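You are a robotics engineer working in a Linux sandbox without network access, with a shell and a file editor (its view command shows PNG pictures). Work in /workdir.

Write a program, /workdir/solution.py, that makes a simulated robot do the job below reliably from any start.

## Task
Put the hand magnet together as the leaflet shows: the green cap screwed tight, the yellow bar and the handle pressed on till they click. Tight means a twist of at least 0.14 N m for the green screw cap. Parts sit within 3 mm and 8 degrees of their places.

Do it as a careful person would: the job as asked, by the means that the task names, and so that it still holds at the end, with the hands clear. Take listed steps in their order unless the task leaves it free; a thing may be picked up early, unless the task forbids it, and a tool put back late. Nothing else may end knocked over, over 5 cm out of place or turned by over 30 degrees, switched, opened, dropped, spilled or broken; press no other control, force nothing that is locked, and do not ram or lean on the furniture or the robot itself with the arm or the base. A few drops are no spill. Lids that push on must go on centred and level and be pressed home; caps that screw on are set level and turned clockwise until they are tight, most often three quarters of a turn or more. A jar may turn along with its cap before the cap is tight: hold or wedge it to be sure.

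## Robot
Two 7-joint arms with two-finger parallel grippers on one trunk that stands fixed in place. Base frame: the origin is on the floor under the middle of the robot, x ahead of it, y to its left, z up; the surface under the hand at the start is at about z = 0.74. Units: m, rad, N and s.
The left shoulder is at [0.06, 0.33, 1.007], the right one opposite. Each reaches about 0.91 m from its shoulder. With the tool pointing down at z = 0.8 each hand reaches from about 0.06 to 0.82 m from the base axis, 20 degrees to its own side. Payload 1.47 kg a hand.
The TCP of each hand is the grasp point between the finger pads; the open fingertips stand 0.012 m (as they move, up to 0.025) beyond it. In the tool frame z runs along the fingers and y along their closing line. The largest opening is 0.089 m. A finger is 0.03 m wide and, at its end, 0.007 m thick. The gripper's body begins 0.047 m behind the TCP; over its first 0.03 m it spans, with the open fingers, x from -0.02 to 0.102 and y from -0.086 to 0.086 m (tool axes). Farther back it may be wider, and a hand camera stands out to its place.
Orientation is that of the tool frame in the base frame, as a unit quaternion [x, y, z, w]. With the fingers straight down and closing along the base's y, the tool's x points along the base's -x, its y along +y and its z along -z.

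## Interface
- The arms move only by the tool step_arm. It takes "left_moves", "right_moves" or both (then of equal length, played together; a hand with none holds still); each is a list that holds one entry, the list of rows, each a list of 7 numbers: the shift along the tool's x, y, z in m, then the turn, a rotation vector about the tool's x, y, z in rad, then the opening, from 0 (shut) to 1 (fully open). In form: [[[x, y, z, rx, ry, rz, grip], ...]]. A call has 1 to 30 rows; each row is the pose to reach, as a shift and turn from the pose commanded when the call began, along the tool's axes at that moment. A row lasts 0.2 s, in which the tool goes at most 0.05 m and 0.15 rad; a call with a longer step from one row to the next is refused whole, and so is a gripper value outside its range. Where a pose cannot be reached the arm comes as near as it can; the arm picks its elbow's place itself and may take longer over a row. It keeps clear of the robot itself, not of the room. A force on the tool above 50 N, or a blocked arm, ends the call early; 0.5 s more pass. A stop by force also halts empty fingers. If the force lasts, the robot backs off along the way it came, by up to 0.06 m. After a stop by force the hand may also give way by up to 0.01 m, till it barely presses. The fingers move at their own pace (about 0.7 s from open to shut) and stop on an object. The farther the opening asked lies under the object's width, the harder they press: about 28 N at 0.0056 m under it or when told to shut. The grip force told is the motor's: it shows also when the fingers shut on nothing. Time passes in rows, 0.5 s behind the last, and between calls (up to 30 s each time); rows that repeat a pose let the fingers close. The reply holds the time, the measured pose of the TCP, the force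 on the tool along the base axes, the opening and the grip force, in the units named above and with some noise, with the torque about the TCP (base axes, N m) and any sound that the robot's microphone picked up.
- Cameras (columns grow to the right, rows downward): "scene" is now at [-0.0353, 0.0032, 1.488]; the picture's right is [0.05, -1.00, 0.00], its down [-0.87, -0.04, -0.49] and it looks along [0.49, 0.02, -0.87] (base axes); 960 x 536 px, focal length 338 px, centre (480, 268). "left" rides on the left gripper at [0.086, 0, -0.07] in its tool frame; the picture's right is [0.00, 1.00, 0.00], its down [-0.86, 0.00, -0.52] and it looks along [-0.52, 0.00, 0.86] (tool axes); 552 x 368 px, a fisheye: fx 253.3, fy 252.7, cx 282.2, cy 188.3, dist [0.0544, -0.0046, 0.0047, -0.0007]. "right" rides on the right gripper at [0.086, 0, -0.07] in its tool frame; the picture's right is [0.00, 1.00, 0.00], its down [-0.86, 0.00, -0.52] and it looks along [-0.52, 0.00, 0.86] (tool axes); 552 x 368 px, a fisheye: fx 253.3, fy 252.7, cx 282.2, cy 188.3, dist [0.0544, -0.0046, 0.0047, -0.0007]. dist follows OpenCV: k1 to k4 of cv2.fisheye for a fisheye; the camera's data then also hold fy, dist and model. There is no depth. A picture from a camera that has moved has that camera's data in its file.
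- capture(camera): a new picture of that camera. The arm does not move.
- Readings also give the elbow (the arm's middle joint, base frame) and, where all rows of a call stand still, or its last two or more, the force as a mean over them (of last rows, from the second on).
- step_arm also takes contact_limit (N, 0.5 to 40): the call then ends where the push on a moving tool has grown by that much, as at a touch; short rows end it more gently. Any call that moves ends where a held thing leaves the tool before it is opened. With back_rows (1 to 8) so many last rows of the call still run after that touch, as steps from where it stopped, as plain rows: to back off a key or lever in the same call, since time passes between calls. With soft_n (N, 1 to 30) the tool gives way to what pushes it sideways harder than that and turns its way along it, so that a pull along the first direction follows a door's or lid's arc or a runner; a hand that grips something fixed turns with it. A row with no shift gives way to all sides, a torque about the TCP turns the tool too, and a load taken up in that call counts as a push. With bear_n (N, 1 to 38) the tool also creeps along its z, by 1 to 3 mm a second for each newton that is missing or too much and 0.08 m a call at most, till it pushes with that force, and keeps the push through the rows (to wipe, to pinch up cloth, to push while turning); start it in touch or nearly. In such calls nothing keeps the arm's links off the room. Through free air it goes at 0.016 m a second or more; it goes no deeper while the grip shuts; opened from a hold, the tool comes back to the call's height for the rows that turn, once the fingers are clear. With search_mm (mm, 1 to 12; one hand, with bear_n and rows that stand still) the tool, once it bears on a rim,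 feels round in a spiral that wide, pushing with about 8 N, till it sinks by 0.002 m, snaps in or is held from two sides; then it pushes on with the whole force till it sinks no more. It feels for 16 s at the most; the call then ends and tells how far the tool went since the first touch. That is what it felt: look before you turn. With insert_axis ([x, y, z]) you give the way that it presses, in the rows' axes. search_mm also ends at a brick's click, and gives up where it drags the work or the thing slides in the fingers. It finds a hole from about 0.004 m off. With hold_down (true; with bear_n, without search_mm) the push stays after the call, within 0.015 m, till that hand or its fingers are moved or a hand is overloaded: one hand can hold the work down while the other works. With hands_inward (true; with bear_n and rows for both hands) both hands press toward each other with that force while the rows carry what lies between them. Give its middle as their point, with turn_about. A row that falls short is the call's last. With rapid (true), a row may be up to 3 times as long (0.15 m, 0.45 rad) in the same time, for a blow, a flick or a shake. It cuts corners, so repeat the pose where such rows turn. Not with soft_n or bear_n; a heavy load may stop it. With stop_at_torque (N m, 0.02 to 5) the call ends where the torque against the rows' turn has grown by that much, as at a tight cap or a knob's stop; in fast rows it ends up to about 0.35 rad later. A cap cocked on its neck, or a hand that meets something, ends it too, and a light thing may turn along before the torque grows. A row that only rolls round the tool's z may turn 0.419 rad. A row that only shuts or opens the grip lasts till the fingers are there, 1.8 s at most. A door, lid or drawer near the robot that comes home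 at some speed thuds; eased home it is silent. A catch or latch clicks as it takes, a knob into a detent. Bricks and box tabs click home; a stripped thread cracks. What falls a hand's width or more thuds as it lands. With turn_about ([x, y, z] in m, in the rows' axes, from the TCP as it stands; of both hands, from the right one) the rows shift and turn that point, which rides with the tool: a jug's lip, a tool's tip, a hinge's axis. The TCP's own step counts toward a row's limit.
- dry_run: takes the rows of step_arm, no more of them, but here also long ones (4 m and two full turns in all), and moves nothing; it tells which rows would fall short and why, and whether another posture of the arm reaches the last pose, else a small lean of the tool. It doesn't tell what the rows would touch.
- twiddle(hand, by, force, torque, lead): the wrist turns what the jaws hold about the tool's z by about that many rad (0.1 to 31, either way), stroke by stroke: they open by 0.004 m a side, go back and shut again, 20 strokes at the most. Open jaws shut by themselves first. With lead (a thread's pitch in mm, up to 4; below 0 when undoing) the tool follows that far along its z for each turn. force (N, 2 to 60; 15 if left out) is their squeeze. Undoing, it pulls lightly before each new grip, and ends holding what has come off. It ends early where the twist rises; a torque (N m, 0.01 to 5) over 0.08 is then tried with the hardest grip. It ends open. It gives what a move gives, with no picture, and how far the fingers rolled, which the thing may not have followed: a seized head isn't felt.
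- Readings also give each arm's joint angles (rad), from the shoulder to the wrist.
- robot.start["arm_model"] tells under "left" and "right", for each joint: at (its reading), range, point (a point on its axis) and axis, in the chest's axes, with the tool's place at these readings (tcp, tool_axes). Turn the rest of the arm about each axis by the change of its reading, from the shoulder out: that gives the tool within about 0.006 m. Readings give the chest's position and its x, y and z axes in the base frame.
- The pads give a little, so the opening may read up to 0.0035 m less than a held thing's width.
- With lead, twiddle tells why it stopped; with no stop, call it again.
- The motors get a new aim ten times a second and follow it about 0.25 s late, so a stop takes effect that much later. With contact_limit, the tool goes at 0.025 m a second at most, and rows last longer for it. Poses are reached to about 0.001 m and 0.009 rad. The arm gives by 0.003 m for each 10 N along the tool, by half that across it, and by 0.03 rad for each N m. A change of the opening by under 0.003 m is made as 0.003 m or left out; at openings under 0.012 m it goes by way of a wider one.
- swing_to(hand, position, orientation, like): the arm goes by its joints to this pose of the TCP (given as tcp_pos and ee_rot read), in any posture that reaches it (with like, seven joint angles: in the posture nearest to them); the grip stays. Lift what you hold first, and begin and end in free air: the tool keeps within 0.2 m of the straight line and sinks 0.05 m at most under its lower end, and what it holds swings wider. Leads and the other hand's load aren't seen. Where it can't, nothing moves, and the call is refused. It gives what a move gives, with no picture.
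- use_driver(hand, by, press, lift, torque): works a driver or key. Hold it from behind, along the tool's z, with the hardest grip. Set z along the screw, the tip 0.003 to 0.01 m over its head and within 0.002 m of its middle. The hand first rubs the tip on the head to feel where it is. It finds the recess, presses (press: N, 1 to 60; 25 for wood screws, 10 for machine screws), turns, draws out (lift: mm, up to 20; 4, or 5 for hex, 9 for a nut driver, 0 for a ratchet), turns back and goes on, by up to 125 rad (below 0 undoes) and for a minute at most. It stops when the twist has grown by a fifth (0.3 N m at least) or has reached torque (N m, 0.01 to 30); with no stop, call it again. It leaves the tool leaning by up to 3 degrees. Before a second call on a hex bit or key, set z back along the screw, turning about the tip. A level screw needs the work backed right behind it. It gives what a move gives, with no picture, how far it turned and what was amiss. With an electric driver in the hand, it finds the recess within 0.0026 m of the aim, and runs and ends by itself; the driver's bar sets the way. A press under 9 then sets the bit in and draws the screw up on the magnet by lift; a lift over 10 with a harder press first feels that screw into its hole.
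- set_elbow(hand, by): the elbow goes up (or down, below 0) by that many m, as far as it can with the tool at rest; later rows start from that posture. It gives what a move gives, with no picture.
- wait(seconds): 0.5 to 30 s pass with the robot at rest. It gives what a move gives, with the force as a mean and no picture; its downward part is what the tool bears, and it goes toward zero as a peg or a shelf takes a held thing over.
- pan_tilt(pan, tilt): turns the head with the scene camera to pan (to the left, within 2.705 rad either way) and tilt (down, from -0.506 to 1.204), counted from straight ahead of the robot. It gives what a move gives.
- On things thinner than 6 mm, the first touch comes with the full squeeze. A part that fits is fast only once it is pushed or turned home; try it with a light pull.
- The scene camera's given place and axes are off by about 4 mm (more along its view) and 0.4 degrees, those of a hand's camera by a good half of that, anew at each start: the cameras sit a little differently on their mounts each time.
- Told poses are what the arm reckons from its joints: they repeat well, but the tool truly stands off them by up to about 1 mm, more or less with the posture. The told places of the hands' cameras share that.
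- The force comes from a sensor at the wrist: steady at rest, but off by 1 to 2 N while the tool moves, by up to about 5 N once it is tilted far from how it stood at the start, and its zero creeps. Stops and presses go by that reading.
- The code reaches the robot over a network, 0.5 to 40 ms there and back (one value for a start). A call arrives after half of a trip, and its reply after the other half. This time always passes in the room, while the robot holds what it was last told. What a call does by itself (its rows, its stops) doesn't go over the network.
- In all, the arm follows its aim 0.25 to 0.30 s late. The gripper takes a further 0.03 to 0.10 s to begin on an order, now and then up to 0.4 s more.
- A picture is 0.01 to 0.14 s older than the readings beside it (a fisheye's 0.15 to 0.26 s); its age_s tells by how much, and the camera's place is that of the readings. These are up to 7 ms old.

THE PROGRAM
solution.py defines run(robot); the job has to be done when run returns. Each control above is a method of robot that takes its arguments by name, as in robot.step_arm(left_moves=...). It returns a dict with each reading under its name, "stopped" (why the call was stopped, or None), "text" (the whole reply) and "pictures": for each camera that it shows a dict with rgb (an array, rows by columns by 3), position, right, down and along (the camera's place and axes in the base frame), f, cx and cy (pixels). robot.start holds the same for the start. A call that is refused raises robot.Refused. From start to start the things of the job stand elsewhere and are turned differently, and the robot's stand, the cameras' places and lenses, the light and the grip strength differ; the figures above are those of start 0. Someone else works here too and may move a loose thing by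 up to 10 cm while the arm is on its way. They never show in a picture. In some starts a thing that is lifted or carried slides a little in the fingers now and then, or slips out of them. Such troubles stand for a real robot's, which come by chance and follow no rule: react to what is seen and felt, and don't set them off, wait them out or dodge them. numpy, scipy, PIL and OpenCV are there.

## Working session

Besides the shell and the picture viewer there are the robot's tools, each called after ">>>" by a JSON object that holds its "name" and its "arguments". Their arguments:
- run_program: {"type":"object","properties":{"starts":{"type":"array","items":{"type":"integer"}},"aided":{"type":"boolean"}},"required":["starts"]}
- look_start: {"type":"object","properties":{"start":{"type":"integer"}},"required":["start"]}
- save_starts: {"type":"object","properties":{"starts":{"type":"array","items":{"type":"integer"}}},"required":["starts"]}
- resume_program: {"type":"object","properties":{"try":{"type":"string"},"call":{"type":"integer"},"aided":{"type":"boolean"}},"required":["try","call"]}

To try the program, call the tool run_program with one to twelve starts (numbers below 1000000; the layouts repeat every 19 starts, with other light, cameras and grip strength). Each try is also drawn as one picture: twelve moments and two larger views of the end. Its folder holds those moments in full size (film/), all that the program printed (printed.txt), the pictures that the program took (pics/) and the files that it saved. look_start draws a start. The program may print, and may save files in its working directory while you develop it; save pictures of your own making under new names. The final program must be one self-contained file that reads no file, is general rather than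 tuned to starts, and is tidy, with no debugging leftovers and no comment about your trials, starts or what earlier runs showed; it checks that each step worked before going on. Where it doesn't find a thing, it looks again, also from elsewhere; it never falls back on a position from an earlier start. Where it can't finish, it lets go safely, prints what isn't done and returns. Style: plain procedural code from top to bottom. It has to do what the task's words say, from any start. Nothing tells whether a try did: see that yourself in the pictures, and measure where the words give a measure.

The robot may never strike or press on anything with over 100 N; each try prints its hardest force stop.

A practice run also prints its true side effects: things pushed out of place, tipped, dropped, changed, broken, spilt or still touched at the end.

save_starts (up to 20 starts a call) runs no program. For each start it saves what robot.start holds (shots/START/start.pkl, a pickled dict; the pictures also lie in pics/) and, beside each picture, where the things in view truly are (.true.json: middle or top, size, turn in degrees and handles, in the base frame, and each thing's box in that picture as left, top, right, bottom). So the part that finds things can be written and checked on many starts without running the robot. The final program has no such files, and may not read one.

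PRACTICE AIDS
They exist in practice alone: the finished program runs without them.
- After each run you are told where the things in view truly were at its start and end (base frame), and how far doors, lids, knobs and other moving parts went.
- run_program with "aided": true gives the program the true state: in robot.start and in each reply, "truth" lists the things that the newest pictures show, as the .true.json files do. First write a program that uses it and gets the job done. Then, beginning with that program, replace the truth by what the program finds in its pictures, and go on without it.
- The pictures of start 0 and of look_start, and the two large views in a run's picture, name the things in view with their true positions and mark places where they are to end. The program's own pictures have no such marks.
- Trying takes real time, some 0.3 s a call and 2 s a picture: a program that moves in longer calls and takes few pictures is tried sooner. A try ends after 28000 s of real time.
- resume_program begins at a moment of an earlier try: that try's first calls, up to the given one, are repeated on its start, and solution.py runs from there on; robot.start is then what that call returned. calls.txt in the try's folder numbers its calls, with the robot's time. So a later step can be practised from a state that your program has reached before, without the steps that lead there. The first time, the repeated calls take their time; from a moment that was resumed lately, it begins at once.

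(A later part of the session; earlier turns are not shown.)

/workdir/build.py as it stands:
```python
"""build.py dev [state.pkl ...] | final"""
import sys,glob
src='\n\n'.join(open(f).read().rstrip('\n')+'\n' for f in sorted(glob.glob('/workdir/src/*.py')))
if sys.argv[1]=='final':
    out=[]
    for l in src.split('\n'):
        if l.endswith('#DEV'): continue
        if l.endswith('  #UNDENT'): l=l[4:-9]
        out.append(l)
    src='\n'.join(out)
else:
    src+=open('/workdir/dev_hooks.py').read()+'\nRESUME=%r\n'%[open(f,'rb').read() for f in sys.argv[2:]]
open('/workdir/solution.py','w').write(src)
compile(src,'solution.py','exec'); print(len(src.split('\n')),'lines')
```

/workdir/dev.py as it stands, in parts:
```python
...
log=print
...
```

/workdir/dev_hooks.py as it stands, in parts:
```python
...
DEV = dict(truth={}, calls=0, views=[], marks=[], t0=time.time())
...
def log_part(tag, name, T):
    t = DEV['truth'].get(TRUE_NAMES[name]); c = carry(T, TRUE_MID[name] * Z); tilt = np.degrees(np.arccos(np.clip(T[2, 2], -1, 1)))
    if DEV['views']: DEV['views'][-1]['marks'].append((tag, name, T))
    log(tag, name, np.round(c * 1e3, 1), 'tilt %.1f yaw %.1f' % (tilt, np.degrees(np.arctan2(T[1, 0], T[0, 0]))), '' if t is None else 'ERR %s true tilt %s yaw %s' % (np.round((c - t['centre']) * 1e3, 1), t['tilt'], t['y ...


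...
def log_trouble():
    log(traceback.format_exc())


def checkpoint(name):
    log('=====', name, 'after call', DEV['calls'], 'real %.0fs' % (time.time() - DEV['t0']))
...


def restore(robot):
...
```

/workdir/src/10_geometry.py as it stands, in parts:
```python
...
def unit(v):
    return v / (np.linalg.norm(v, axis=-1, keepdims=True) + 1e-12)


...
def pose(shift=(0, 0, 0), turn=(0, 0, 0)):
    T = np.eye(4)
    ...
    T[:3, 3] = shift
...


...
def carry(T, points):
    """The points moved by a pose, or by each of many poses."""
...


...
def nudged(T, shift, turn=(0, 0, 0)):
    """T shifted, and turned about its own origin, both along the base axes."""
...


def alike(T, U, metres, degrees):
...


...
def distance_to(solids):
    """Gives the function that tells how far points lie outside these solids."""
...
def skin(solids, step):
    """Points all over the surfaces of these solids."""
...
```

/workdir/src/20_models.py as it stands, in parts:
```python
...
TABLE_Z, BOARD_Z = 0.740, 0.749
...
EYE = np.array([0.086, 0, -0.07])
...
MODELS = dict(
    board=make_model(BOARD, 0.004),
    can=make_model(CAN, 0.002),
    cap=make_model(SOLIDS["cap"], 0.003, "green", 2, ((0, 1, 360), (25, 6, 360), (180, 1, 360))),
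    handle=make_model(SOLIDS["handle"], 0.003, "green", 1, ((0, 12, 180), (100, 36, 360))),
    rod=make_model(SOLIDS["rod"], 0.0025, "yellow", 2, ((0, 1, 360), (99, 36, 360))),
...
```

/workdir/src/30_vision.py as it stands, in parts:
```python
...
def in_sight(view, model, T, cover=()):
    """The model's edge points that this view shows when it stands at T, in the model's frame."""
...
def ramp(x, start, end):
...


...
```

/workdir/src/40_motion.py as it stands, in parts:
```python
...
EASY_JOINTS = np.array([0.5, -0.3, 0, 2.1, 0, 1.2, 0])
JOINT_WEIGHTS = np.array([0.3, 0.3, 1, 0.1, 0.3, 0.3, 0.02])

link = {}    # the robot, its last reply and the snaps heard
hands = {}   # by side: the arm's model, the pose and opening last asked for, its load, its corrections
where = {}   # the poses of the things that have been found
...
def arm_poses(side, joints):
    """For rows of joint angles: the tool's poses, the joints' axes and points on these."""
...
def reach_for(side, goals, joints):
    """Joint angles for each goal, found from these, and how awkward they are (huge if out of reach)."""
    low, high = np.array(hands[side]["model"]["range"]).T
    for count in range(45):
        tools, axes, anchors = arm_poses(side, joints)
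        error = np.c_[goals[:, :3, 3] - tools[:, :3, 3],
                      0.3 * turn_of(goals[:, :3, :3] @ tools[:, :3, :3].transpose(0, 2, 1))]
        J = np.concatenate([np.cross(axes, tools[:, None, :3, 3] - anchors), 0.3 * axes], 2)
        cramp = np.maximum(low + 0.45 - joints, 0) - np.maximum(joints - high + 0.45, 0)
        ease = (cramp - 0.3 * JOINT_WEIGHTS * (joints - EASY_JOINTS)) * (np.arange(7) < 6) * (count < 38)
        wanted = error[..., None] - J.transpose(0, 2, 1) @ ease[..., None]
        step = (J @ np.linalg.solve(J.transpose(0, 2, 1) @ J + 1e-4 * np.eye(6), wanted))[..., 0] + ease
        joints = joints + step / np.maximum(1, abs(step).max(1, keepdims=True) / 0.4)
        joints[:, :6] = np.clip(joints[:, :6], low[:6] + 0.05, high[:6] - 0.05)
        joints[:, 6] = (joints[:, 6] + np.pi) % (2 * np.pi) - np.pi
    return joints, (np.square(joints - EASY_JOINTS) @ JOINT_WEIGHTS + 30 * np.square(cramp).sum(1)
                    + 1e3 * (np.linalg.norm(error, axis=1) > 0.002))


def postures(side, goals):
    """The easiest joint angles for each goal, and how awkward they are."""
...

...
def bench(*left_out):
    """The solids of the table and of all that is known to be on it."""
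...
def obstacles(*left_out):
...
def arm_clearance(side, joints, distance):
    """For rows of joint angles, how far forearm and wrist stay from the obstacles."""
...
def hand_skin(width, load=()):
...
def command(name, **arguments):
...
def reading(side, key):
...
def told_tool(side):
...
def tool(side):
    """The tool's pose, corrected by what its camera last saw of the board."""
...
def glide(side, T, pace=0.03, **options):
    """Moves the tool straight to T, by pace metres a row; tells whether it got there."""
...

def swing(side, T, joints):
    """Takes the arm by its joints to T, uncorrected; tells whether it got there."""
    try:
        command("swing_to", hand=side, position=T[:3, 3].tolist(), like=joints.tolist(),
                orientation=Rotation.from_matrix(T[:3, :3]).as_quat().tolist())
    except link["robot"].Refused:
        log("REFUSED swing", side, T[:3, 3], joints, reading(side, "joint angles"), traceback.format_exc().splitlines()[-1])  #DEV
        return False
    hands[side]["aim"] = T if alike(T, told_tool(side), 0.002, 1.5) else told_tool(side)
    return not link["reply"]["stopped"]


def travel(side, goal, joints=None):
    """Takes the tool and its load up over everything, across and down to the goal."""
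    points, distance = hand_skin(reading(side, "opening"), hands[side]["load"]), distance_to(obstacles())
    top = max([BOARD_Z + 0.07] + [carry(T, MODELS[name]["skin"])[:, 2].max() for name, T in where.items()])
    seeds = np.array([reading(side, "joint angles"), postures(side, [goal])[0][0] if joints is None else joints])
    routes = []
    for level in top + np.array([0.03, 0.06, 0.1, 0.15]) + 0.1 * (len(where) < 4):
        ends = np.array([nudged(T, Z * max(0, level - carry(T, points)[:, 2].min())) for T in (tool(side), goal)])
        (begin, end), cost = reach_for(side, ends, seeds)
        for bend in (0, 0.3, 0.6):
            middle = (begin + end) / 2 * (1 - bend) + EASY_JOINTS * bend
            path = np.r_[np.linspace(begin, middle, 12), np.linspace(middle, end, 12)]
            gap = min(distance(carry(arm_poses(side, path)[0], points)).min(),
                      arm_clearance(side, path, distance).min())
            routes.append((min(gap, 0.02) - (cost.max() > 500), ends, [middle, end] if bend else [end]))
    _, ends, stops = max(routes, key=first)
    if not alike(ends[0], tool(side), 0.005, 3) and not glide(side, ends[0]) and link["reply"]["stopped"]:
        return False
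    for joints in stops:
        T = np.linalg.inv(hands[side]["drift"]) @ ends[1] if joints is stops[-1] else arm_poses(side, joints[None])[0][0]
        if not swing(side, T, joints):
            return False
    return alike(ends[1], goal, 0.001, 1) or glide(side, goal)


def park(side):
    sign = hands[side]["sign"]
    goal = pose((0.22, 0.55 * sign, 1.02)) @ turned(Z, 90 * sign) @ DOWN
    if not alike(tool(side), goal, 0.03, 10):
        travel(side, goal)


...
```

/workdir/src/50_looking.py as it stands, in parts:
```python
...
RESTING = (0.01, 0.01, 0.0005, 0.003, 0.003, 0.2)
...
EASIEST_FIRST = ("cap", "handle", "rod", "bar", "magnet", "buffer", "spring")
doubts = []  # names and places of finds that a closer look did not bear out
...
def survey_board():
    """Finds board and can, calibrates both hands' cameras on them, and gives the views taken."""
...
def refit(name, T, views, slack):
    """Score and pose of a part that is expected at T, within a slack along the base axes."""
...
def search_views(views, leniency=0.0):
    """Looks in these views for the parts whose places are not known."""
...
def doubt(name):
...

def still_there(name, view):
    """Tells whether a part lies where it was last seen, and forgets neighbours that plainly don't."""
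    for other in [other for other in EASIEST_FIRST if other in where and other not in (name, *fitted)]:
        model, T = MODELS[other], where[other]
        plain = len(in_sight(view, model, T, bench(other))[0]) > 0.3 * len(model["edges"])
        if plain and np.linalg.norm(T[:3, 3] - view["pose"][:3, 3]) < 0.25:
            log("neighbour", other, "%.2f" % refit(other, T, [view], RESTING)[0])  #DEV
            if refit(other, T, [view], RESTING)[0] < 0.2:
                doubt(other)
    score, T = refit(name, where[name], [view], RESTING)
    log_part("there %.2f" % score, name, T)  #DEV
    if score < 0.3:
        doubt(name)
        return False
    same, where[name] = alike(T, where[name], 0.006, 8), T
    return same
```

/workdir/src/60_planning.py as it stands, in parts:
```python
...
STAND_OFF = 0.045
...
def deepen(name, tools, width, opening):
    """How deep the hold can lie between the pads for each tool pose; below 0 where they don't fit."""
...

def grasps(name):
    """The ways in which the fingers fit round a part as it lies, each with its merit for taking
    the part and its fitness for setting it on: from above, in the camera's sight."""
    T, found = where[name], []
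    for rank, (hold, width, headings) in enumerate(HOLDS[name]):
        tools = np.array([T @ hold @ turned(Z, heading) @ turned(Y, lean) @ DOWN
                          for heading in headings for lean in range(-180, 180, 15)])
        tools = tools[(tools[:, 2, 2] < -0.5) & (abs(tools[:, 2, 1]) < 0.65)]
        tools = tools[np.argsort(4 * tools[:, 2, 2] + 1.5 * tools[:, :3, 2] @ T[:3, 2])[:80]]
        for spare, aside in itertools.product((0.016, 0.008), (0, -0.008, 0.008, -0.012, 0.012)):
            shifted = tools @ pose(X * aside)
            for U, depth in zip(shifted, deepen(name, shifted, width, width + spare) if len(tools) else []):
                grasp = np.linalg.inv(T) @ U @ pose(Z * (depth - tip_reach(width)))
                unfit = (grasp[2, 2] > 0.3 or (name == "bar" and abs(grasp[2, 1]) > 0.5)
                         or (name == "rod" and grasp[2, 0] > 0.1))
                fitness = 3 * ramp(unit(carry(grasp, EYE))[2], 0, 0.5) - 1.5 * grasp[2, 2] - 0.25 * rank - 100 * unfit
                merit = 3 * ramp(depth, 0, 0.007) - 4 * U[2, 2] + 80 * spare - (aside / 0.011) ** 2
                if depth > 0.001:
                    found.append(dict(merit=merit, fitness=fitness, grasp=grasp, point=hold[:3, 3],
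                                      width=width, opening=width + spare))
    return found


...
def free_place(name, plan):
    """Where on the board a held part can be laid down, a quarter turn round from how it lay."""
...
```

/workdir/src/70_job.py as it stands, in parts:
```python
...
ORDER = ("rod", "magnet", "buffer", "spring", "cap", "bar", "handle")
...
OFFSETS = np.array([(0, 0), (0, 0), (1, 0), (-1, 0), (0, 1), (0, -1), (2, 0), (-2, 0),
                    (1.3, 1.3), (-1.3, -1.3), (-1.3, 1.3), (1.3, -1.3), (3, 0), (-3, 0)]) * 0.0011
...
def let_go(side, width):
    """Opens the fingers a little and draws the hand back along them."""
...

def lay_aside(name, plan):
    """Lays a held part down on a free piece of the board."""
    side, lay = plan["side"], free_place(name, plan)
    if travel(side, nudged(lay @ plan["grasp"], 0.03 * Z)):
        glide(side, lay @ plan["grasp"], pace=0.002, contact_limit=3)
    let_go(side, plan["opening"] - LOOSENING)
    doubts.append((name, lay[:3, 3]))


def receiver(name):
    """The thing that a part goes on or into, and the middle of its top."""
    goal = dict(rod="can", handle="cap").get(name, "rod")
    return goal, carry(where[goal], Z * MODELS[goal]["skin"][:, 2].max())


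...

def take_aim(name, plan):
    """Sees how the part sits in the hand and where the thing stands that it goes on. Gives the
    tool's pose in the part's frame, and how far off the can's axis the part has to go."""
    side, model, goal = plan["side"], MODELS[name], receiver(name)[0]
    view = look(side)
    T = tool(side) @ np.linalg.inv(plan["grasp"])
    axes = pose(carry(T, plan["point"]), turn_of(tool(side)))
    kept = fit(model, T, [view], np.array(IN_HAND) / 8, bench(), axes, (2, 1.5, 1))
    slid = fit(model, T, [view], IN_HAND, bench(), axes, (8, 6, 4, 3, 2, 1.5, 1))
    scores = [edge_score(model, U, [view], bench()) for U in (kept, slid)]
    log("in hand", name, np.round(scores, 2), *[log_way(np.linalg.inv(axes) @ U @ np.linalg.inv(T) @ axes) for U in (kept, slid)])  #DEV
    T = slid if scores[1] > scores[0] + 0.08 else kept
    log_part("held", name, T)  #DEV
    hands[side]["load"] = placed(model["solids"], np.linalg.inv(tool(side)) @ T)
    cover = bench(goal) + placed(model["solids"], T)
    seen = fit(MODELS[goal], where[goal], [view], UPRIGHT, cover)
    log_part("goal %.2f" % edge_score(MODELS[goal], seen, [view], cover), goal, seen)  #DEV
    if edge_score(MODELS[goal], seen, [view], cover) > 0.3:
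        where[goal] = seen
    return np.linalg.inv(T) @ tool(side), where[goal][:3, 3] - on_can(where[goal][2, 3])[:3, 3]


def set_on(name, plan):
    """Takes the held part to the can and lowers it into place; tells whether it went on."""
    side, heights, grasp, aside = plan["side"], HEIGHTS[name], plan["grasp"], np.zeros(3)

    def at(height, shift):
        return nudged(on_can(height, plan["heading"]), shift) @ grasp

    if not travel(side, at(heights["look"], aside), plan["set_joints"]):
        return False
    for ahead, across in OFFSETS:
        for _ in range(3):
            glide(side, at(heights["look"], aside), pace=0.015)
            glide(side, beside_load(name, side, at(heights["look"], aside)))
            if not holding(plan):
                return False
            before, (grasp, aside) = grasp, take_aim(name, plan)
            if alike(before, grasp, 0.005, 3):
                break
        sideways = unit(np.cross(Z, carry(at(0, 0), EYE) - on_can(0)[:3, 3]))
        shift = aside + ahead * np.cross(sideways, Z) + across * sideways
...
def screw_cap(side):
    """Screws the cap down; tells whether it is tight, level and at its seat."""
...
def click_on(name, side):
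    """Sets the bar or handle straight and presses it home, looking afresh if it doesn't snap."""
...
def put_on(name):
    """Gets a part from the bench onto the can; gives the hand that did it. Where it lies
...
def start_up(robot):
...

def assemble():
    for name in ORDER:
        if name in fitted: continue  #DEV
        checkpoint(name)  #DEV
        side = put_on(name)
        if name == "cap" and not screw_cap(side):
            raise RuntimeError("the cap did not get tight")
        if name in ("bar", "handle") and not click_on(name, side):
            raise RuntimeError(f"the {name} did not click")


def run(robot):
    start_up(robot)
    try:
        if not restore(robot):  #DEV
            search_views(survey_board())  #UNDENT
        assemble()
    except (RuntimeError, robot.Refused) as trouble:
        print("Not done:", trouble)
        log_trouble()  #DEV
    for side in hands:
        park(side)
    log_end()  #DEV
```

```bash
cd /workdir && python - <<'EOF'
import re
def sub(f,a,b):
    s=open(f).read(); assert s.count(a)==1,(f,a,s.count(a)); open(f,'w').write(s.replace(a,b))

# ---- motion
f='src/40_motion.py'
sub(f,'''JOINT_WEIGHTS = np.array([0.3, 0.3, 1, 0.1, 0.3, 0.3, 0.02])
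''','''JOINT_WEIGHTS = np.array([0.3, 0.3, 1, 0.1, 0.3, 0.3, 0.02])
LONGEST_SWING = np.array([1, 1, 1, 1, 1, 1, 2.5])
LEAST_ELBOW_BEND = 0.6
''')
sub(f,'''    low, high = np.array(hands[side]["model"]["range"]).T
''','''    low, high = np.array(hands[side]["model"]["range"]).T
    low[3] = LEAST_ELBOW_BEND
''')
s=open(f).read()
a=s.index('def swing(side'); b=s.index('def park(side')
s=s[:a]+'''def swing(side, T, joints):
    """Takes the arm to T by its joints, or else straight; tells whether nothing stopped it."""
    told = np.linalg.inv(hands[side]["drift"]) @ T
    try:
        command("swing_to", hand=side, position=told[:3, 3].tolist(), like=joints.tolist(),
                orientation=Rotation.from_matrix(told[:3, :3]).as_quat().tolist())
        hands[side]["aim"] = told if alike(told, told_tool(side), 0.002, 1.5) else told_tool(side)
    except link["robot"].Refused:
        log("REFUSED swing", side, T[:3, 3], joints, reading(side, "joint angles"), traceback.format_exc().splitlines()[-1])  #DEV
        glide(side, T)
    return not link["reply"]["stopped"]


def joint_path(corners, longest):
    """Rows of joint angles from the first corner on by way of the others, in steps no longer than given."""
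    return np.vstack([np.linspace(a, b, 2 + int((abs(b - a) / longest).max()))[1:]
                      for a, b in zip(corners, corners[1:])])


def travel(side, goal, joints=None):
    """Takes the tool and its load up over everything, across and down; tells whether it got to the goal."""
    points, distance = hand_skin(reading(side, "opening"), hands[side]["load"]), distance_to(obstacles())
    top = max([BOARD_Z + 0.07] + [carry(T, MODELS[name]["skin"])[:, 2].max() for name, T in where.items()])
    seeds = np.array([reading(side, "joint angles"), postures(side, [goal])[0][0] if joints is None else joints])
    routes = []
    for level in top + np.array([0.03, 0.06, 0.1, 0.15]) + 0.1 * (len(where) < 4):
        ends = np.array([nudged(T, Z * max(0, level - carry(T, points)[:, 2].min())) for T in (tool(side), goal)])
        (begin, end), cost = reach_for(side, ends, seeds)
        for bend in (0, 0.3, 0.6):
            corners = [begin, (begin + end) / 2 * (1 - bend) + EASY_JOINTS * bend, end] if bend else [begin, end]
            path = joint_path(corners, LONGEST_SWING / 10)
            gap = min(distance(carry(arm_poses(side, path)[0], points)).min(),
                      arm_clearance(side, path, distance).min())
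            routes.append((min(gap, 0.02) - (cost.max() > 500), ends, joint_path(corners, LONGEST_SWING)))
    _, ends, stops = max(routes, key=first)
    if not alike(ends[0], tool(side), 0.005, 3) and not glide(side, ends[0]) and link["reply"]["stopped"]:
        return False
    for T, joints in zip([*arm_poses(side, stops)[0][:-1], ends[1]], stops):
        if not swing(side, T, joints):
            return False
    return alike(tool(side), ends[1], 0.02, 10) and glide(side, goal)


'''+s[b:]
open(f,'w').write(s)

# ---- planning: line of sight
f='src/60_planning.py'
sub(f,'''def grasps(name):''','''def clear_sight(name, tools):
    """For each tool pose, how clear (0 to 1) the camera's sight of a part is as the hand comes to it."""
    middle = carry(where[name], MODELS[name]["middle"])
    eyes = carry(tools, EYE - np.outer((0.015, 0.015 + STAND_OFF), Z))
    lines = middle + (eyes[:, :, None] - middle) * np.linspace(0.25, 1, 30)[:, None]
    return ramp(distance_to(bench(name, "board"))(lines).min((1, 2)), 0.002, 0.015)


def grasps(name):''')
sub(f,'''        tools = tools[np.argsort(4 * tools[:, 2, 2] + 1.5 * tools[:, :3, 2] @ T[:3, 2])[:80]]
        for spare, aside in itertools.product((0.016, 0.008), (0, -0.008, 0.008, -0.012, 0.012)):
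            shifted = tools @ pose(X * aside)
            for U, depth in zip(shifted, deepen(name, shifted, width, width + spare) if len(tools) else []):
''','''        if not len(tools):
            continue
        tools = tools[np.argsort(4 * tools[:, 2, 2] + 1.5 * tools[:, :3, 2] @ T[:3, 2])[:80]]
        sights = clear_sight(name, tools)
        for spare, aside in itertools.product((0.016, 0.008), (0, -0.008, 0.008, -0.012, 0.012)):
            shifted = tools @ pose(X * aside)
            for U, sight, depth in zip(shifted, sights, deepen(name, shifted, width, width + spare)):
''')
sub(f,'''                fitness = 3 * ramp(unit(carry(grasp, EYE))[2], 0, 0.5) - 1.5 * grasp[2, 2] - 0.25 * rank - 100 * unfit
                merit = 3 * ramp(depth, 0, 0.007) - 4 * U[2, 2] + 80 * spare - (aside / 0.011) ** 2
                if depth > 0.001:
''','''                fitness = 3 * ramp(unit(carry(grasp, EYE))[2], 0, 0.5) - 1.5 * grasp[2, 2] - 0.25 * rank - 100 * unfit
                merit = 3 * ramp(depth, 0, 0.007) - 4 * U[2, 2] + 80 * spare - (aside / 0.011) ** 2 + 3 * sight
                if depth > 0.001 and sight > 0:
''')

# ---- job
f='src/70_job.py'
s=open(f).read()
a=s.index('def lay_aside('); b=s.index('def receiver(')
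s=s[:a]+'''def put_down(side):
    """Lowers the hand's load till it touches, and lets go."""
    foot = carry(tool(side), skin(hands[side]["load"], 0.005))[:, 2].min()
    glide(side, nudged(tool(side), Z * (TABLE_Z - 0.003 - foot)), pace=0.002, contact_limit=3)
    let_go(side, float(reading(side, "opening")))


def lay_aside(name, plan):
    """Lays a held part down on a free piece of the board, or else back where it lay."""
    side = plan["side"]
    for lay in (free_place(name, plan), plan["lay"]):
        if travel(side, nudged(lay @ plan["grasp"], 0.025 * Z)):
            break
    doubts.append((name, carry(tool(side) @ np.linalg.inv(plan["grasp"]), MODELS[name]["middle"])))
    put_down(side)


'''+s[b:]
open(f,'w').write(s)
sub(f,'def take_aim(name, plan):','def take_aim(name, plan, margin):')
sub(f,'''    tool's pose in the part's frame, and how far off the can's axis the part has to go."""''',
'''    tool's pose in the part's frame, and how far off the can's axis the part has to go. The
    part counts as having slid where that fits the picture better by the margin."""''')
sub(f,'scores[0] + 0.08 else','scores[0] + margin else')
sub(f,'''    for ahead, across in OFFSETS:
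        for _ in range(3):
''','''    for attempt, (ahead, across) in enumerate(OFFSETS):
        # A spring's coils offer edges wherever it is put, so its fit is believed only now and then.
        margin = 0.35 if name == "spring" and attempt % 3 != 1 else 0.08
        for _ in range(3):
''')
sub(f,'take_aim(name, plan)\n            if','take_aim(name, plan, margin)\n            if')
sub(f,'''def assemble():
    for name in ORDER:
        if name in fitted: continue  #DEV
        checkpoint(name)  #DEV
        side = put_on(name)
        if name == "cap" and not screw_cap(side):
            raise RuntimeError("the cap did not get tight")
        if name in ("bar", "handle") and not click_on(name, side):
            raise RuntimeError(f"the {name} did not click")


def run(robot):
    start_up(robot)
    try:
        if not restore(robot):  #DEV
            search_views(survey_board())  #UNDENT
        assemble()
    except (RuntimeError, robot.Refused) as trouble:
        print("Not done:", trouble)
        log_trouble()  #DEV
    for side in hands:
        park(side)
''','''def fit_part(name):
    side = put_on(name)
    if name == "cap" and not screw_cap(side):
        raise RuntimeError("the cap did not get tight")
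    if name in ("bar", "handle") and not click_on(name, side):
        raise RuntimeError(f"the {name} did not click")


def run(robot):
    start_up(robot)
    to_do = list(ORDER)
    try:
        if not restore(robot):  #DEV
            search_views(survey_board())  #UNDENT
        to_do = [name for name in ORDER if name not in fitted]  #DEV
        while to_do:
            checkpoint(to_do[0])  #DEV
            fit_part(to_do[0])
            to_do.pop(0)
    except (RuntimeError, robot.Refused) as trouble:
        print(f"Not done: {', '.join(to_do)} ({trouble}).")
        log_trouble()  #DEV
    for side in hands:
        if hands[side]["load"]:
            put_down(side)
        park(side)
''')
EOF
cat t15.py; cat dev.py | head -40
```

```text
from dev import *
st=pickle.load(open('shots/0/start.pkl','rb'))
class R: start=st
for s in map(int,sys.argv[1:]):
    start_up(R); where.update(pickle.load(open(f'where{s}.pkl','rb'))); print('--',s)
    for n in [n for n in ORDER if n in where]:
        t0=time.process_time(); p=plan_for(n,[],True) or plan_for(n,[],False); print('%.1fs'%(time.process_time()-t0),end=' '); log_plan(n,p)
        where[n]=on_can(HEIGHTS[n]['seat'],90); fitted.append(n)
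import glob,pickle,sys,time
exec('\n'.join(open(f).read() for f in sorted(glob.glob('/workdir/src/*.py'))+['/workdir/dev_hooks.py']))
log=print
np.set_printoptions(precision=2,suppress=True,linewidth=200)
def toolpose(v):
    T=np.eye(4); T[:3,:3]=Rotation.from_quat(v['quat']).as_matrix(); T[:3,3]=v['tcp']; return T
def load(s,fix=None,run='011'):
    V=pickle.load(open(f'/workdir/runs/{run}_start{s}/views.pkl','rb')); out=[]
    for v in V:
        w=make_view(v['pic']) if v['hand']=='scene' else make_view(v['pic'],toolpose(v),v['w'],fix[v['hand']] if fix else np.eye(4))
        w.update(tag=v['tag'],hand=v['hand'],raw=v); out.append(w)
    return out,{t['name']:t for v in V for t in v['truth']}
def draw(view,items,zoom=3,size=None,at=None,mask=False):
    """items: list of point arrays (base frame)"""
    px=[project(view,p) for p in items if len(p)]
    im=np.ascontiguousarray(np.uint8(view['rgb'])[:,:,::-1])
    if mask: im[view["free"]<.5]//=2
    if size:
        c=project(view,np.array(at)) if at is not None else np.vstack(px).mean(0); o=np.round(c-size/2)
        im=cv2.warpAffine(im,np.float32([[1,0,-o[0]],[0,1,-o[1]]]),(size,size))
    else: o=np.zeros(2)
    im=cv2.resize(im,None,fx=zoom,fy=zoom,interpolation=cv2.INTER_CUBIC)
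    for k,P in enumerate(px):
        for u in ((P-o+.5)*zoom-.5): cv2.circle(im,(int(round(u[0])),int(round(u[1]))),1 if zoom>2.5 else 0,[(0,0,255),(255,0,0),(255,0,255),(0,255,255)][k%4],-1)
    return im
def sheet(ims,n,name='v.png'):
    ims=list(ims)
    while len(ims)%n: ims.append(ims[0]*0)
    cv2.imwrite('/workdir/'+name,np.vstack([np.hstack(ims[i:i+n]) for i in range(0,len(ims),n)]))
def label(im,t): cv2.putText(im,t,(3,14),0,0.45,(0,0,255),1); return im
NAMES=dict(cap='green screw cap',handle='bow handle',rod='brass pull rod',bar='yellow release bar',magnet='ring magnet',buffer='buffer ring',spring='return spring',can='magnet can',board='magnet work board')
MID=dict(cap=.008,handle=.0572,rod=.052,bar=.010,magnet=.006,buffer=.0045,spring=.0165,can=.031)
def err(n,P,T):
    t=T[NAMES[n]]; e=(carry(P,MID[n]*Z)-t['centre'])*1e3; tilt=np.degrees(np.arccos(P[2,2]))
    return e,tilt-t['tilt']
def register(v,B):
    B1=fit(MODELS['board'],B,[v],reaches=(4,3,2,1.5,1),slack=(.002,)*3+(.008,)*3)
    v['pose']=B@np.linalg.inv(B1)@v['pose']; add_colours(v,B)
```

```bash
cd /workdir && python - <<'EOF'
def sub(f,a,b):
    s=open(f).read(); assert s.count(a)==1,(f,a,s.count(a)); open(f,'w').write(s.replace(a,b))
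f='src/60_planning.py'
s=open(f).read()
a=s.index('def clear_sight('); b=s.index('def grasps(')
open(f,'w').write(s[:a]+s[b:])
sub(f,'''        sights = clear_sight(name, tools)
''','''        sights = clear_sight(name, carry(tools, EYE - np.outer((0.015, 0.015 + STAND_OFF), Z))).min(1)
''')
sub(f,'''                merit = 3 * ramp(depth, 0, 0.007) - 4 * U[2, 2] + 80 * spare - (aside / 0.011) ** 2 + 3 * sight
                if depth > 0.001 and sight > 0:
''','''                merit = 3 * ramp(depth, 0, 0.007) - 4 * U[2, 2] + 80 * spare - (aside / 0.011) ** 2 + 5 * sight
                if depth > 0.001:
''')
f='src/50_looking.py'
s=open(f).read()
a=s.index('def still_there(')
s=s[:a]+'''def clear_sight(name, eyes):
    """How clear (0 to 1) the sight of a part is from each of these places."""
    middle = carry(where[name], MODELS[name]["middle"])
    lines = middle + (eyes[..., None, :] - middle) * np.linspace(0.25, 1, 50)[:, None]
    return ramp(distance_to(bench(name, "board"))(lines).min(-1), 0.002, 0.015)


def still_there(name, view):
    """Tells whether a part lies where it was last seen, as far as the view shows, and forgets
    neighbours that plainly don't."""
    eye = view["pose"][:3, 3]
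    for other in [other for other in EASIEST_FIRST if other in where and other not in (name, *fitted)]:
        model, T = MODELS[other], where[other]
        plain = len(in_sight(view, model, T, bench(other))[0]) > 0.3 * len(model["edges"])
        if plain and clear_sight(other, eye) > 0.5 and np.linalg.norm(T[:3, 3] - eye) < 0.25:
            log("neighbour", other, "%.2f" % refit(other, T, [view], RESTING)[0])  #DEV
            if refit(other, T, [view], RESTING)[0] < 0.2:
                doubt(other)
    if clear_sight(name, eye) == 0:
        log("NOTE hidden")  #DEV
        return True
    score, T = refit(name, where[name], [view], RESTING)
    log_part("there %.2f" % score, name, T)  #DEV
    if score < 0.3:
        doubt(name)
        return False
    same, where[name] = alike(T, where[name], 0.006, 8), T
    return same
'''
open(f,'w').write(s)
EOF
export OMP_NUM_THREADS=1; time python t15.py 8 9 5 2>&1 | cut -c1-220
```

```text
-- 8
2.4s PLAN rod right merit 21.7 pick lean 0 place lean 0 cam up -0.00 heading 375 open 0.024 depth 12.0 aside -0.0 hold 0.094 low 0.752 [ 0.74 -0.05  0.07  2.3   0.    0.89 -0.08] [ 0.6   0.22  0.03  1.84 -0.01  1.09  0.1
1.7s PLAN magnet left merit 19.7 pick lean 0 place lean 0 cam up -0.00 heading 195 open 0.054 depth 4.4 aside -0.0 hold 0.006 low 0.812 [ 0.52 -0.03  0.    2.55  0.    0.62 -0.06] [ 0.65  0.32  0.04  1.76 -0.01  1.07 -0.
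1.7s PLAN buffer left merit 18.9 pick lean 21 place lean 15 cam up -0.26 heading 315 open 0.044 depth 3.4 aside -0.0 hold 0.005 low 0.817 [ 1.16  0.53  0.08  1.83 -0.59  0.74  1.64] [0.54 0.37 0.04 1.72 0.27 1.13 1.24]
2.0s PLAN spring left merit 21.1 pick lean 0 place lean 0 cam up -0.00 heading 210 open 0.031 depth 12.0 aside -0.0 hold 0.024 low 0.804 [ 0.38 -0.14 -0.03  2.64 -0.01  0.65 -0.07] [ 0.65  0.32  0.04  1.77 -0.01  1.05 -0
1.8s PLAN cap right merit 21.6 pick lean 0 place lean 0 cam up -0.00 heading 255 open 0.069 depth 8.4 aside 0.0 hold 0.009 low 0.805 [ 0.48  0.27 -0.01  2.17  0.    0.7   1.32] [ 0.6   0.21  0.03  1.82 -0.01  1.1   0.11]
2.3s PLAN bar right merit 13.6 pick lean 0 place lean 90 cam up -1.00 heading -999 open 0.057 depth 7.2 aside -8.0 hold 0.015 low 0.862 [ 0.7   0.48  0.04  1.83 -0.03  0.83 -0.95] None
1.4s PLAN handle right merit 19.1 pick lean 14 place lean 90 cam up -0.00 heading 195 open 0.033 depth 6.4 aside -0.0 hold 0.105 low 0.801 [ 0.08  0.18 -0.11  2.27  0.18  0.92  2.04] [ 0.14  0.24 -0.02  2.26  1.67  1.51 
-- 9
1.8s PLAN rod left merit 17.5 pick lean 52 place lean 45 cam up -0.71 heading 150 open 0.024 depth 6.4 aside -12.0 hold 0.082 low 0.758 [-0.62  0.8  -0.07  1.52  0.71  1.54 -2.56] [ 0.79  0.55 -0.05  1.55 -0.76  1.34 -1.
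1.7s PLAN magnet left merit 19.6 pick lean 0 place lean 0 cam up -0.00 heading 195 open 0.054 depth 4.1 aside -0.0 hold 0.006 low 0.812 [ 0.62  0.36  0.03  2.03 -0.01  0.76  0.33] [ 0.45  0.42 -0.01  1.6   0.    1.12 -0.
1.8s PLAN buffer left merit 16.8 pick lean 0 place lean 0 cam up -0.00 heading 345 open 0.044 depth 2.5 aside -12.0 hold 0.005 low 0.812 [ 0.35  0.5  -0.03  1.8   0.02  0.84  1.81] [ 0.45  0.47 -0.01  1.55  0.01  1.12 -0
2.0s PLAN spring left merit 21.0 pick lean 0 place lean 0 cam up -0.00 heading 330 open 0.031 depth 12.0 aside -0.0 hold 0.024 low 0.804 [ 0.77  0.26  0.07  2.16 -0.03  0.72 -0.02] [ 0.45  0.43 -0.01  1.61  0.01  1.1  -0
1.8s PLAN cap right merit 21.4 pick lean 0 place lean 0 cam up -0.00 heading 210 open 0.069 depth 7.5 aside -0.0 hold 0.009 low 0.805 [ 0.4   0.62 -0.02  1.62  0.01  0.9  -0.69] [ 0.65  0.78  0.02  0.96 -0.01  1.4  -0.12
1.6s PLAN bar right merit 19.5 pick lean 0 place lean 90 cam up 1.00 heading 435 open 0.057 depth 7.0 aside -8.0 hold 0.015 low 0.846 [ 0.56  0.32  0.02  2.08 -0.01  0.74  0.51] [ 1.1   0.74 -0.1   1.74 -1.75  1.35  2.51
1.7s PLAN handle right merit 19.3 pick lean 8 place lean 100 cam up 0.00 heading 90 open 0.033 depth 5.9 aside 8.0 hold 0.105 low 0.801 [ 0.38 -0.11 -0.04  2.71  0.2   0.43  0.75] [ 0.99  0.49 -0.04  2.03 -2.17  1.37  1.
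-- 5
2.1s PLAN rod left merit 21.7 pick lean 0 place lean 0 cam up -0.00 heading 420 open 0.024 depth 12.0 aside -0.0 hold 0.094 low 0.752 [ 0.54 -0.06  0.01  2.31  0.    0.89 -0.08] [ 0.63  0.07  0.04  2.03 -0.    1.04 -0.11
1.5s PLAN magnet left merit 19.4 pick lean 0 place lean 0 cam up -0.00 heading 150 open 0.054 depth 3.7 aside 0.0 hold 0.006 low 0.812 [ 0.18 -0.09 -0.09  2.63 -0.02  0.61 -0.05] [ 0.63  0.09  0.04  2.06 -0.    0.99 -0.1
1.1s PLAN buffer right merit 19.6 pick lean 0 place lean 0 cam up -0.00 heading 360 open 0.044 depth 3.8 aside -0.0 hold 0.005 low 0.814 [ 1.09  0.45  0.14  1.92 -0.09  0.77 -0.09] [ 0.71  0.22  0.05  1.91 -0.01  1.01 -0
1.8s PLAN spring right merit 17.8 pick lean 15 place lean 75 cam up 0.97 heading 180 open 0.031 depth 4.4 aside 8.0 hold 0.024 low 0.815 [ 0.63 -0.11  0.03  2.63  0.22  0.84  0.49] [ 0.33  0.22 -0.    2.38  1.72  1.18 -2
1.6s PLAN cap left merit 21.6 pick lean 1 place lean 15 cam up -0.26 heading 240 open 0.069 depth 7.3 aside 0.0 hold 0.009 low 0.805 [ 0.8  -0.12  0.09  2.67 -0.01  0.58  0.87] [0.62 0.28 0.03 1.69 0.03 1.42 0.12]
0.7s PLAN bar left merit 15.0 pick lean 0 place lean 90 cam up -0.00 heading -999 open 0.036 depth 6.7 aside 0.0 hold 0.010 low 0.876 [ 0.94  0.12  0.13  2.41 -0.03  0.62  1.5 ] None
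1.7s PLAN handle left merit 19.2 pick lean 10 place lean 90 cam up 0.00 heading 405 open 0.033 depth 6.6 aside 0.0 hold 0.105 low 0.801 [ 0.96  0.46  0.07  1.86 -0.29  0.79 -0.42] [ 0.42 -0.22 -0.06  2.79  2.37  1.12 -1.
real	0m36.675s
user	0m36.066s
sys	0m0.600s
```

```bash
cd /workdir && python build.py dev
```

```text
1437 lines
```

>>> {"name": "run_program", "arguments": {"starts": [29,30,31,32,33,34,35,36,37,26,24], "aided": true}}

```text
start 29: the program ran to its end; ended at 499 s after 291 calls; force stops 0; side effects: none; picture: runs/018_start29/film.png
truly, at the start (base frame, m): brass pull rod middle [0.457, 0.284, 0.801], turned -73.0 degrees; ring magnet middle [0.571, 0.328, 0.755], turned -26.0 degrees; buffer ring middle [0.442, 0.147, 0.753], turned 12.0 degrees; return spring middle [0.543, 0.031, 0.765], turned 134.0 degrees; green screw cap middle [0.551, -0.068, 0.757], turned -39.0 degrees; yellow release bar middle [0.526, 0.176, 0.757], turned -148.0 degrees; bow handle middle [0.427, 0.048, 0.764], turned 29.0 degrees; magnet can middle [0.59, 0.08, 0.782], turned -90.0 degrees; magnet work board middle [0.56, 0.08, 0.754], turned -90.0 degrees
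truly, at the end (base frame, m): brass pull rod middle [0.593, 0.079, 0.807], turned -96.0 degrees; green screw cap middle [0.593, 0.079, 0.811], turned 22.0 degrees; yellow release bar middle [0.593, 0.079, 0.86], turned 90.0 degrees; bow handle middle [0.593, 0.079, 0.862], turned 90.0 degrees

start 30: the program ran to its end; ended at 968 s after 631 calls; force stops 0; side effects: none; picture: runs/018_start30/film.png
truly, at the start (base frame, m): brass pull rod middle [0.438, 0.291, 0.751], turned 173.0 degrees; ring magnet middle [0.446, 0.13, 0.755], turned 104.0 degrees; buffer ring middle [0.366, -0.191, 0.753], turned -147.0 degrees; return spring middle [0.314, 0.135, 0.765], turned 59.0 degrees; green screw cap middle [0.299, 0.012, 0.757], turned 75.0 degrees; yellow release bar middle [0.271, -0.216, 0.751], turned 61.0 degrees; bow handle middle [0.33, -0.34, 0.764], turned -138.0 degrees; magnet can middle [0.44, -0.07, 0.782], turned -90.0 degrees; magnet work board middle [0.41, -0.07, 0.754], turned -90.0 degrees; hand magnet leaflet middle [0.661, -0.14, 0.873], turned -91.0 degrees
truly, at the end (base frame, m): brass pull rod middle [0.442, -0.068, 0.807], turned 166.0 degrees; green screw cap middle [0.442, -0.069, 0.811], turned 14.0 degrees; yellow release bar middle [0.468, -0.274, 0.757], turned 156.0 degrees; bow handle middle [0.331, -0.34, 0.764], turned -139.0 degrees; bright steel tab middle [0.575, -0.531, 0.764], turned -90.0 degrees; black plastic sleeve middle [0.575, -0.567, 0.761], turned -90.0 degrees; rusty reject tab middle [0.575, -0.603, 0.764], turned -90.0 degrees; bright steel tab middle [0.575, -0.639, 0.764], turned -90.0 degrees
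Not done: bar, handle (the bar could not be put on).

start 31: the program ran to its end; ended at 2090 s after 1179 calls; force stops 0; side effects: none; picture: runs/018_start31/film.png
truly, at the start (base frame, m): brass pull rod middle [0.51, -0.001, 0.801], turned 103.0 degrees; ring magnet middle [0.377, 0.236, 0.751], turned -3.0 degrees; buffer ring middle [0.539, 0.349, 0.753], turned -80.0 degrees; return spring middle [0.413, 0.038, 0.765], turned 0.0 degrees; green screw cap middle [0.566, -0.096, 0.757], turned 97.0 degrees; yellow release bar middle [0.36, 0.073, 0.748], turned -3.0 degrees; bow handle middle [0.411, -0.151, 0.764], turned -102.0 degrees; magnet can middle [0.54, 0.08, 0.782], turned -90.0 degrees; magnet work board middle [0.51, 0.08, 0.754], turned -90.0 degrees
truly, at the end (base frame, m): brass pull rod middle [0.524, 0.072, 0.809], turned 104.0 degrees; green screw cap middle [0.523, 0.072, 0.813], turned 103.0 degrees; yellow release bar middle [0.534, 0.075, 0.832], turned 115.0 degrees; bow handle middle [0.405, -0.155, 0.764], turned -104.0 degrees
Not done: bar, handle (the bar could not be put on).

start 32: the program ran to its end; ended at 642 s after 374 calls; force stops 0; side effects: none; picture: runs/018_start32/film.png
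truly, at the start (base frame, m): brass pull rod middle [0.441, 0.184, 0.801], turned -70.0 degrees; ring magnet middle [0.461, 0.281, 0.755], turned 88.0 degrees; buffer ring middle [0.469, -0.079, 0.753], turned 177.0 degrees; return spring middle [0.41, 0.261, 0.765], turned 169.0 degrees; green screw cap middle [0.571, -0.2, 0.757], turned 54.0 degrees; yellow release bar middle [0.419, -0.116, 0.757], turned -117.0 degrees; bow handle middle [0.578, -0.053, 0.773], turned 148.0 degrees; magnet can middle [0.54, 0.03, 0.782], turned -90.0 degrees; magnet work board middle [0.51, 0.03, 0.754], turned -90.0 degrees
truly, at the end (base frame, m): brass pull rod middle [0.543, 0.031, 0.807], turned -82.0 degrees; green screw cap middle [0.542, 0.032, 0.811], turned 52.0 degrees; yellow release bar middle [0.543, 0.031, 0.86], turned 90.0 degrees; bow handle middle [0.542, 0.032, 0.862], turned 90.0 degrees

start 33: the program ran to its end; ended at 527 s after 306 calls; force stops 0; side effects: none; picture: runs/018_start33/film.png
truly, at the start (base frame, m): brass pull rod middle [0.534, 0.381, 0.792], turned 65.0 degrees; ring magnet middle [0.426, 0.098, 0.755], turned 84.0 degrees; buffer ring middle [0.569, 0.008, 0.753], turned -96.0 degrees; return spring middle [0.536, 0.129, 0.765], turned 115.0 degrees; green screw cap middle [0.496, -0.215, 0.754], turned -88.0 degrees; yellow release bar middle [0.406, 0.032, 0.757], turned 111.0 degrees; bow handle middle [0.422, -0.083, 0.769], turned 178.0 degrees; magnet can middle [0.54, 0.08, 0.782], turned -90.0 degrees; magnet work board middle [0.51, 0.08, 0.754], turned -90.0 degrees; black plastic sleeve middle [0.675, -0.417, 0.761], turned -90.0 degrees
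truly, at the end (base frame, m): green screw cap middle [0.542, 0.082, 0.811], turned -38.0 degrees; yellow release bar middle [0.542, 0.081, 0.86], turned 90.0 degrees; bow handle middle [0.542, 0.082, 0.862], turned 90.0 degrees

start 34: the program ran to its end; ended at 582 s after 337 calls; force stops 0; side effects: none; picture: runs/018_start34/film.png
truly, at the start (base frame, m): brass pull rod middle [0.587, 0.151, 0.801], turned 119.0 degrees; ring magnet middle [0.495, 0.28, 0.755], turned -175.0 degrees; buffer ring middle [0.436, -0.059, 0.751], turned -68.0 degrees; return spring middle [0.399, -0.012, 0.756], turned -176.0 degrees; green screw cap middle [0.589, -0.054, 0.757], turned -112.0 degrees; yellow release bar middle [0.489, -0.122, 0.757], turned -134.0 degrees; bow handle middle [0.531, -0.209, 0.764], turned 127.0 degrees; magnet can middle [0.59, 0.08, 0.782], turned -90.0 degrees; magnet work board middle [0.56, 0.08, 0.754], turned -90.0 degrees
truly, at the end (base frame, m): brass pull rod middle [0.592, 0.08, 0.807], turned 43.0 degrees; green screw cap middle [0.592, 0.079, 0.811], turned -134.0 degrees; yellow release bar middle [0.592, 0.08, 0.86], turned 90.0 degrees; bow handle middle [0.592, 0.08, 0.862], turned 89.0 degrees

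start 35: the program ran to its end; ended at 510 s after 307 calls; force stops 0; side effects: none; picture: runs/018_start35/film.png
truly, at the start (base frame, m): brass pull rod middle [0.411, 0.169, 0.792], turned 105.0 degrees; ring magnet middle [0.622, 0.254, 0.755], turned 1.0 degrees; buffer ring middle [0.474, 0.132, 0.753], turned 21.0 degrees; return spring middle [0.517, -0.247, 0.765], turned 139.0 degrees; green screw cap middle [0.62, -0.168, 0.757], turned 33.0 degrees; yellow release bar middle [0.454, -0.173, 0.757], turned 121.0 degrees; bow handle middle [0.458, -0.057, 0.769], turned 178.0 degrees; magnet can middle [0.59, 0.03, 0.782], turned -90.0 degrees; magnet work board middle [0.56, 0.03, 0.754], turned -90.0 degrees
truly, at the end (base frame, m): brass pull rod middle [0.592, 0.032, 0.807], turned 95.0 degrees; ring magnet middle [0.593, 0.033, 0.764], turned 26.0 degrees; buffer ring middle [0.592, 0.032, 0.774], turned -6.0 degrees; return spring middle [0.592, 0.031, 0.795], turned -120.0 degrees; green screw cap middle [0.592, 0.032, 0.811], turned 11.0 degrees; yellow release bar middle [0.592, 0.032, 0.86], turned 90.0 degrees; bow handle middle [0.592, 0.032, 0.862], turned 91.0 degrees

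start 36: the program ran to its end; ended at 564 s after 332 calls; force stops 0; side effects: none; picture: runs/018_start36/film.png
truly, at the start (base frame, m): brass pull rod middle [0.253, 0.161, 0.792], turned 40.0 degrees; ring magnet middle [0.321, 0.131, 0.755], turned 128.0 degrees; buffer ring middle [0.31, 0.038, 0.753], turned -124.0 degrees; return spring middle [0.416, -0.058, 0.765], turned 27.0 degrees; green screw cap middle [0.298, -0.175, 0.757], turned 138.0 degrees; yellow release bar middle [0.467, 0.203, 0.761], turned -166.0 degrees; bow handle middle [0.44, -0.164, 0.764], turned 172.0 degrees; magnet can middle [0.44, 0.08, 0.782], turned -90.0 degrees; magnet work board middle [0.41, 0.08, 0.754], turned -90.0 degrees; hand magnet leaflet middle [0.727, 0.027, 0.873], turned -105.0 degrees
truly, at the end (base frame, m): green screw cap middle [0.441, 0.079, 0.811], turned -173.0 degrees; yellow release bar middle [0.442, 0.078, 0.86], turned -92.0 degrees; bow handle middle [0.441, 0.079, 0.862], turned 89.0 degrees; bright steel tab middle [0.575, -0.489, 0.764], turned -90.0 degrees; rusty reject tab middle [0.575, -0.453, 0.764], turned -90.0 degrees

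start 37: the program ran to its end; ended at 643 s after 368 calls; force stops 0; side effects: none; picture: runs/018_start37/film.png
truly, at the start (base frame, m): brass pull rod middle [0.335, 0.286, 0.801], turned 19.0 degrees; ring magnet middle [0.327, 0.143, 0.755], turned 86.0 degrees; buffer ring middle [0.256, 0.174, 0.744], turned 109.0 degrees; return spring middle [0.452, 0.003, 0.765], turned 20.0 degrees; green screw cap middle [0.278, 0.027, 0.754], turned -85.0 degrees; yellow release bar middle [0.446, -0.145, 0.757], turned 45.0 degrees; bow handle middle [0.452, -0.065, 0.769], turned 172.0 degrees; magnet can middle [0.44, 0.08, 0.782], turned -90.0 degrees; magnet work board middle [0.41, 0.08, 0.754], turned -90.0 degrees
truly, at the end (base frame, m): brass pull rod middle [0.441, 0.078, 0.807], turned 34.0 degrees; green screw cap middle [0.441, 0.078, 0.811], turned -65.0 degrees; yellow release bar middle [0.441, 0.078, 0.86], turned 90.0 degrees; bow handle middle [0.441, 0.079, 0.862], turned 89.0 degrees; bright steel tab middle [0.575, -0.489, 0.764], turned -90.0 degrees

start 26: the program ran to its end; ended at 617 s after 354 calls; force stops 0; side effects: none; picture: runs/018_start26/film.png
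truly, at the start (base frame, m): brass pull rod middle [0.377, 0.006, 0.801], turned 180.0 degrees; ring magnet middle [0.375, 0.096, 0.755], turned 58.0 degrees; buffer ring middle [0.409, -0.054, 0.753], turned 78.0 degrees; return spring middle [0.367, 0.186, 0.765], turned 156.0 degrees; green screw cap middle [0.52, -0.14, 0.757], turned -90.0 degrees; yellow release bar middle [0.315, -0.142, 0.748], turned -165.0 degrees; bow handle middle [0.434, -0.127, 0.769], turned 124.0 degrees; magnet can middle [0.49, -0.02, 0.782], turned -90.0 degrees; magnet work board middle [0.46, -0.02, 0.754], turned -90.0 degrees; hand magnet leaflet middle [0.788, -0.005, 0.873], turned -72.0 degrees
truly, at the end (base frame, m): green screw cap middle [0.492, -0.019, 0.811], turned 163.0 degrees; yellow release bar middle [0.493, -0.02, 0.86], turned 90.0 degrees; bow handle middle [0.492, -0.019, 0.862], turned 90.0 degrees

start 24: the program ran to its end; ended at 626 s after 373 calls; force stops 0; side effects: none; picture: runs/018_start24/film.png
truly, at the start (base frame, m): brass pull rod middle [0.422, 0.105, 0.801], turned 38.0 degrees; ring magnet middle [0.419, 0.299, 0.755], turned 132.0 degrees; buffer ring middle [0.248, 0.18, 0.744], turned 143.0 degrees; return spring middle [0.267, -0.121, 0.748], turned 91.0 degrees; green screw cap middle [0.286, 0.059, 0.756], turned 15.0 degrees; yellow release bar middle [0.262, -0.042, 0.748], turned 23.0 degrees; bow handle middle [0.438, -0.141, 0.771], turned -97.0 degrees; magnet can middle [0.44, 0.03, 0.782], turned -90.0 degrees; magnet work board middle [0.41, 0.03, 0.754], turned -90.0 degrees; hand magnet leaflet middle [0.714, -0.011, 0.873], turned -76.0 degrees
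truly, at the end (base frame, m): brass pull rod middle [0.442, 0.031, 0.807], turned 30.0 degrees; green screw cap middle [0.442, 0.03, 0.811], turned -14.0 degrees; yellow release bar middle [0.442, 0.031, 0.86], turned 90.0 degrees; bow handle middle [0.442, 0.03, 0.862], turned 91.0 degrees; bright steel tab middle [0.575, -0.539, 0.764], turned -90.0 degrees; rusty reject tab middle [0.575, -0.503, 0.764], turned -90.0 degrees; black plastic sleeve middle [0.575, -0.467, 0.761], turned -90.0 degrees
```

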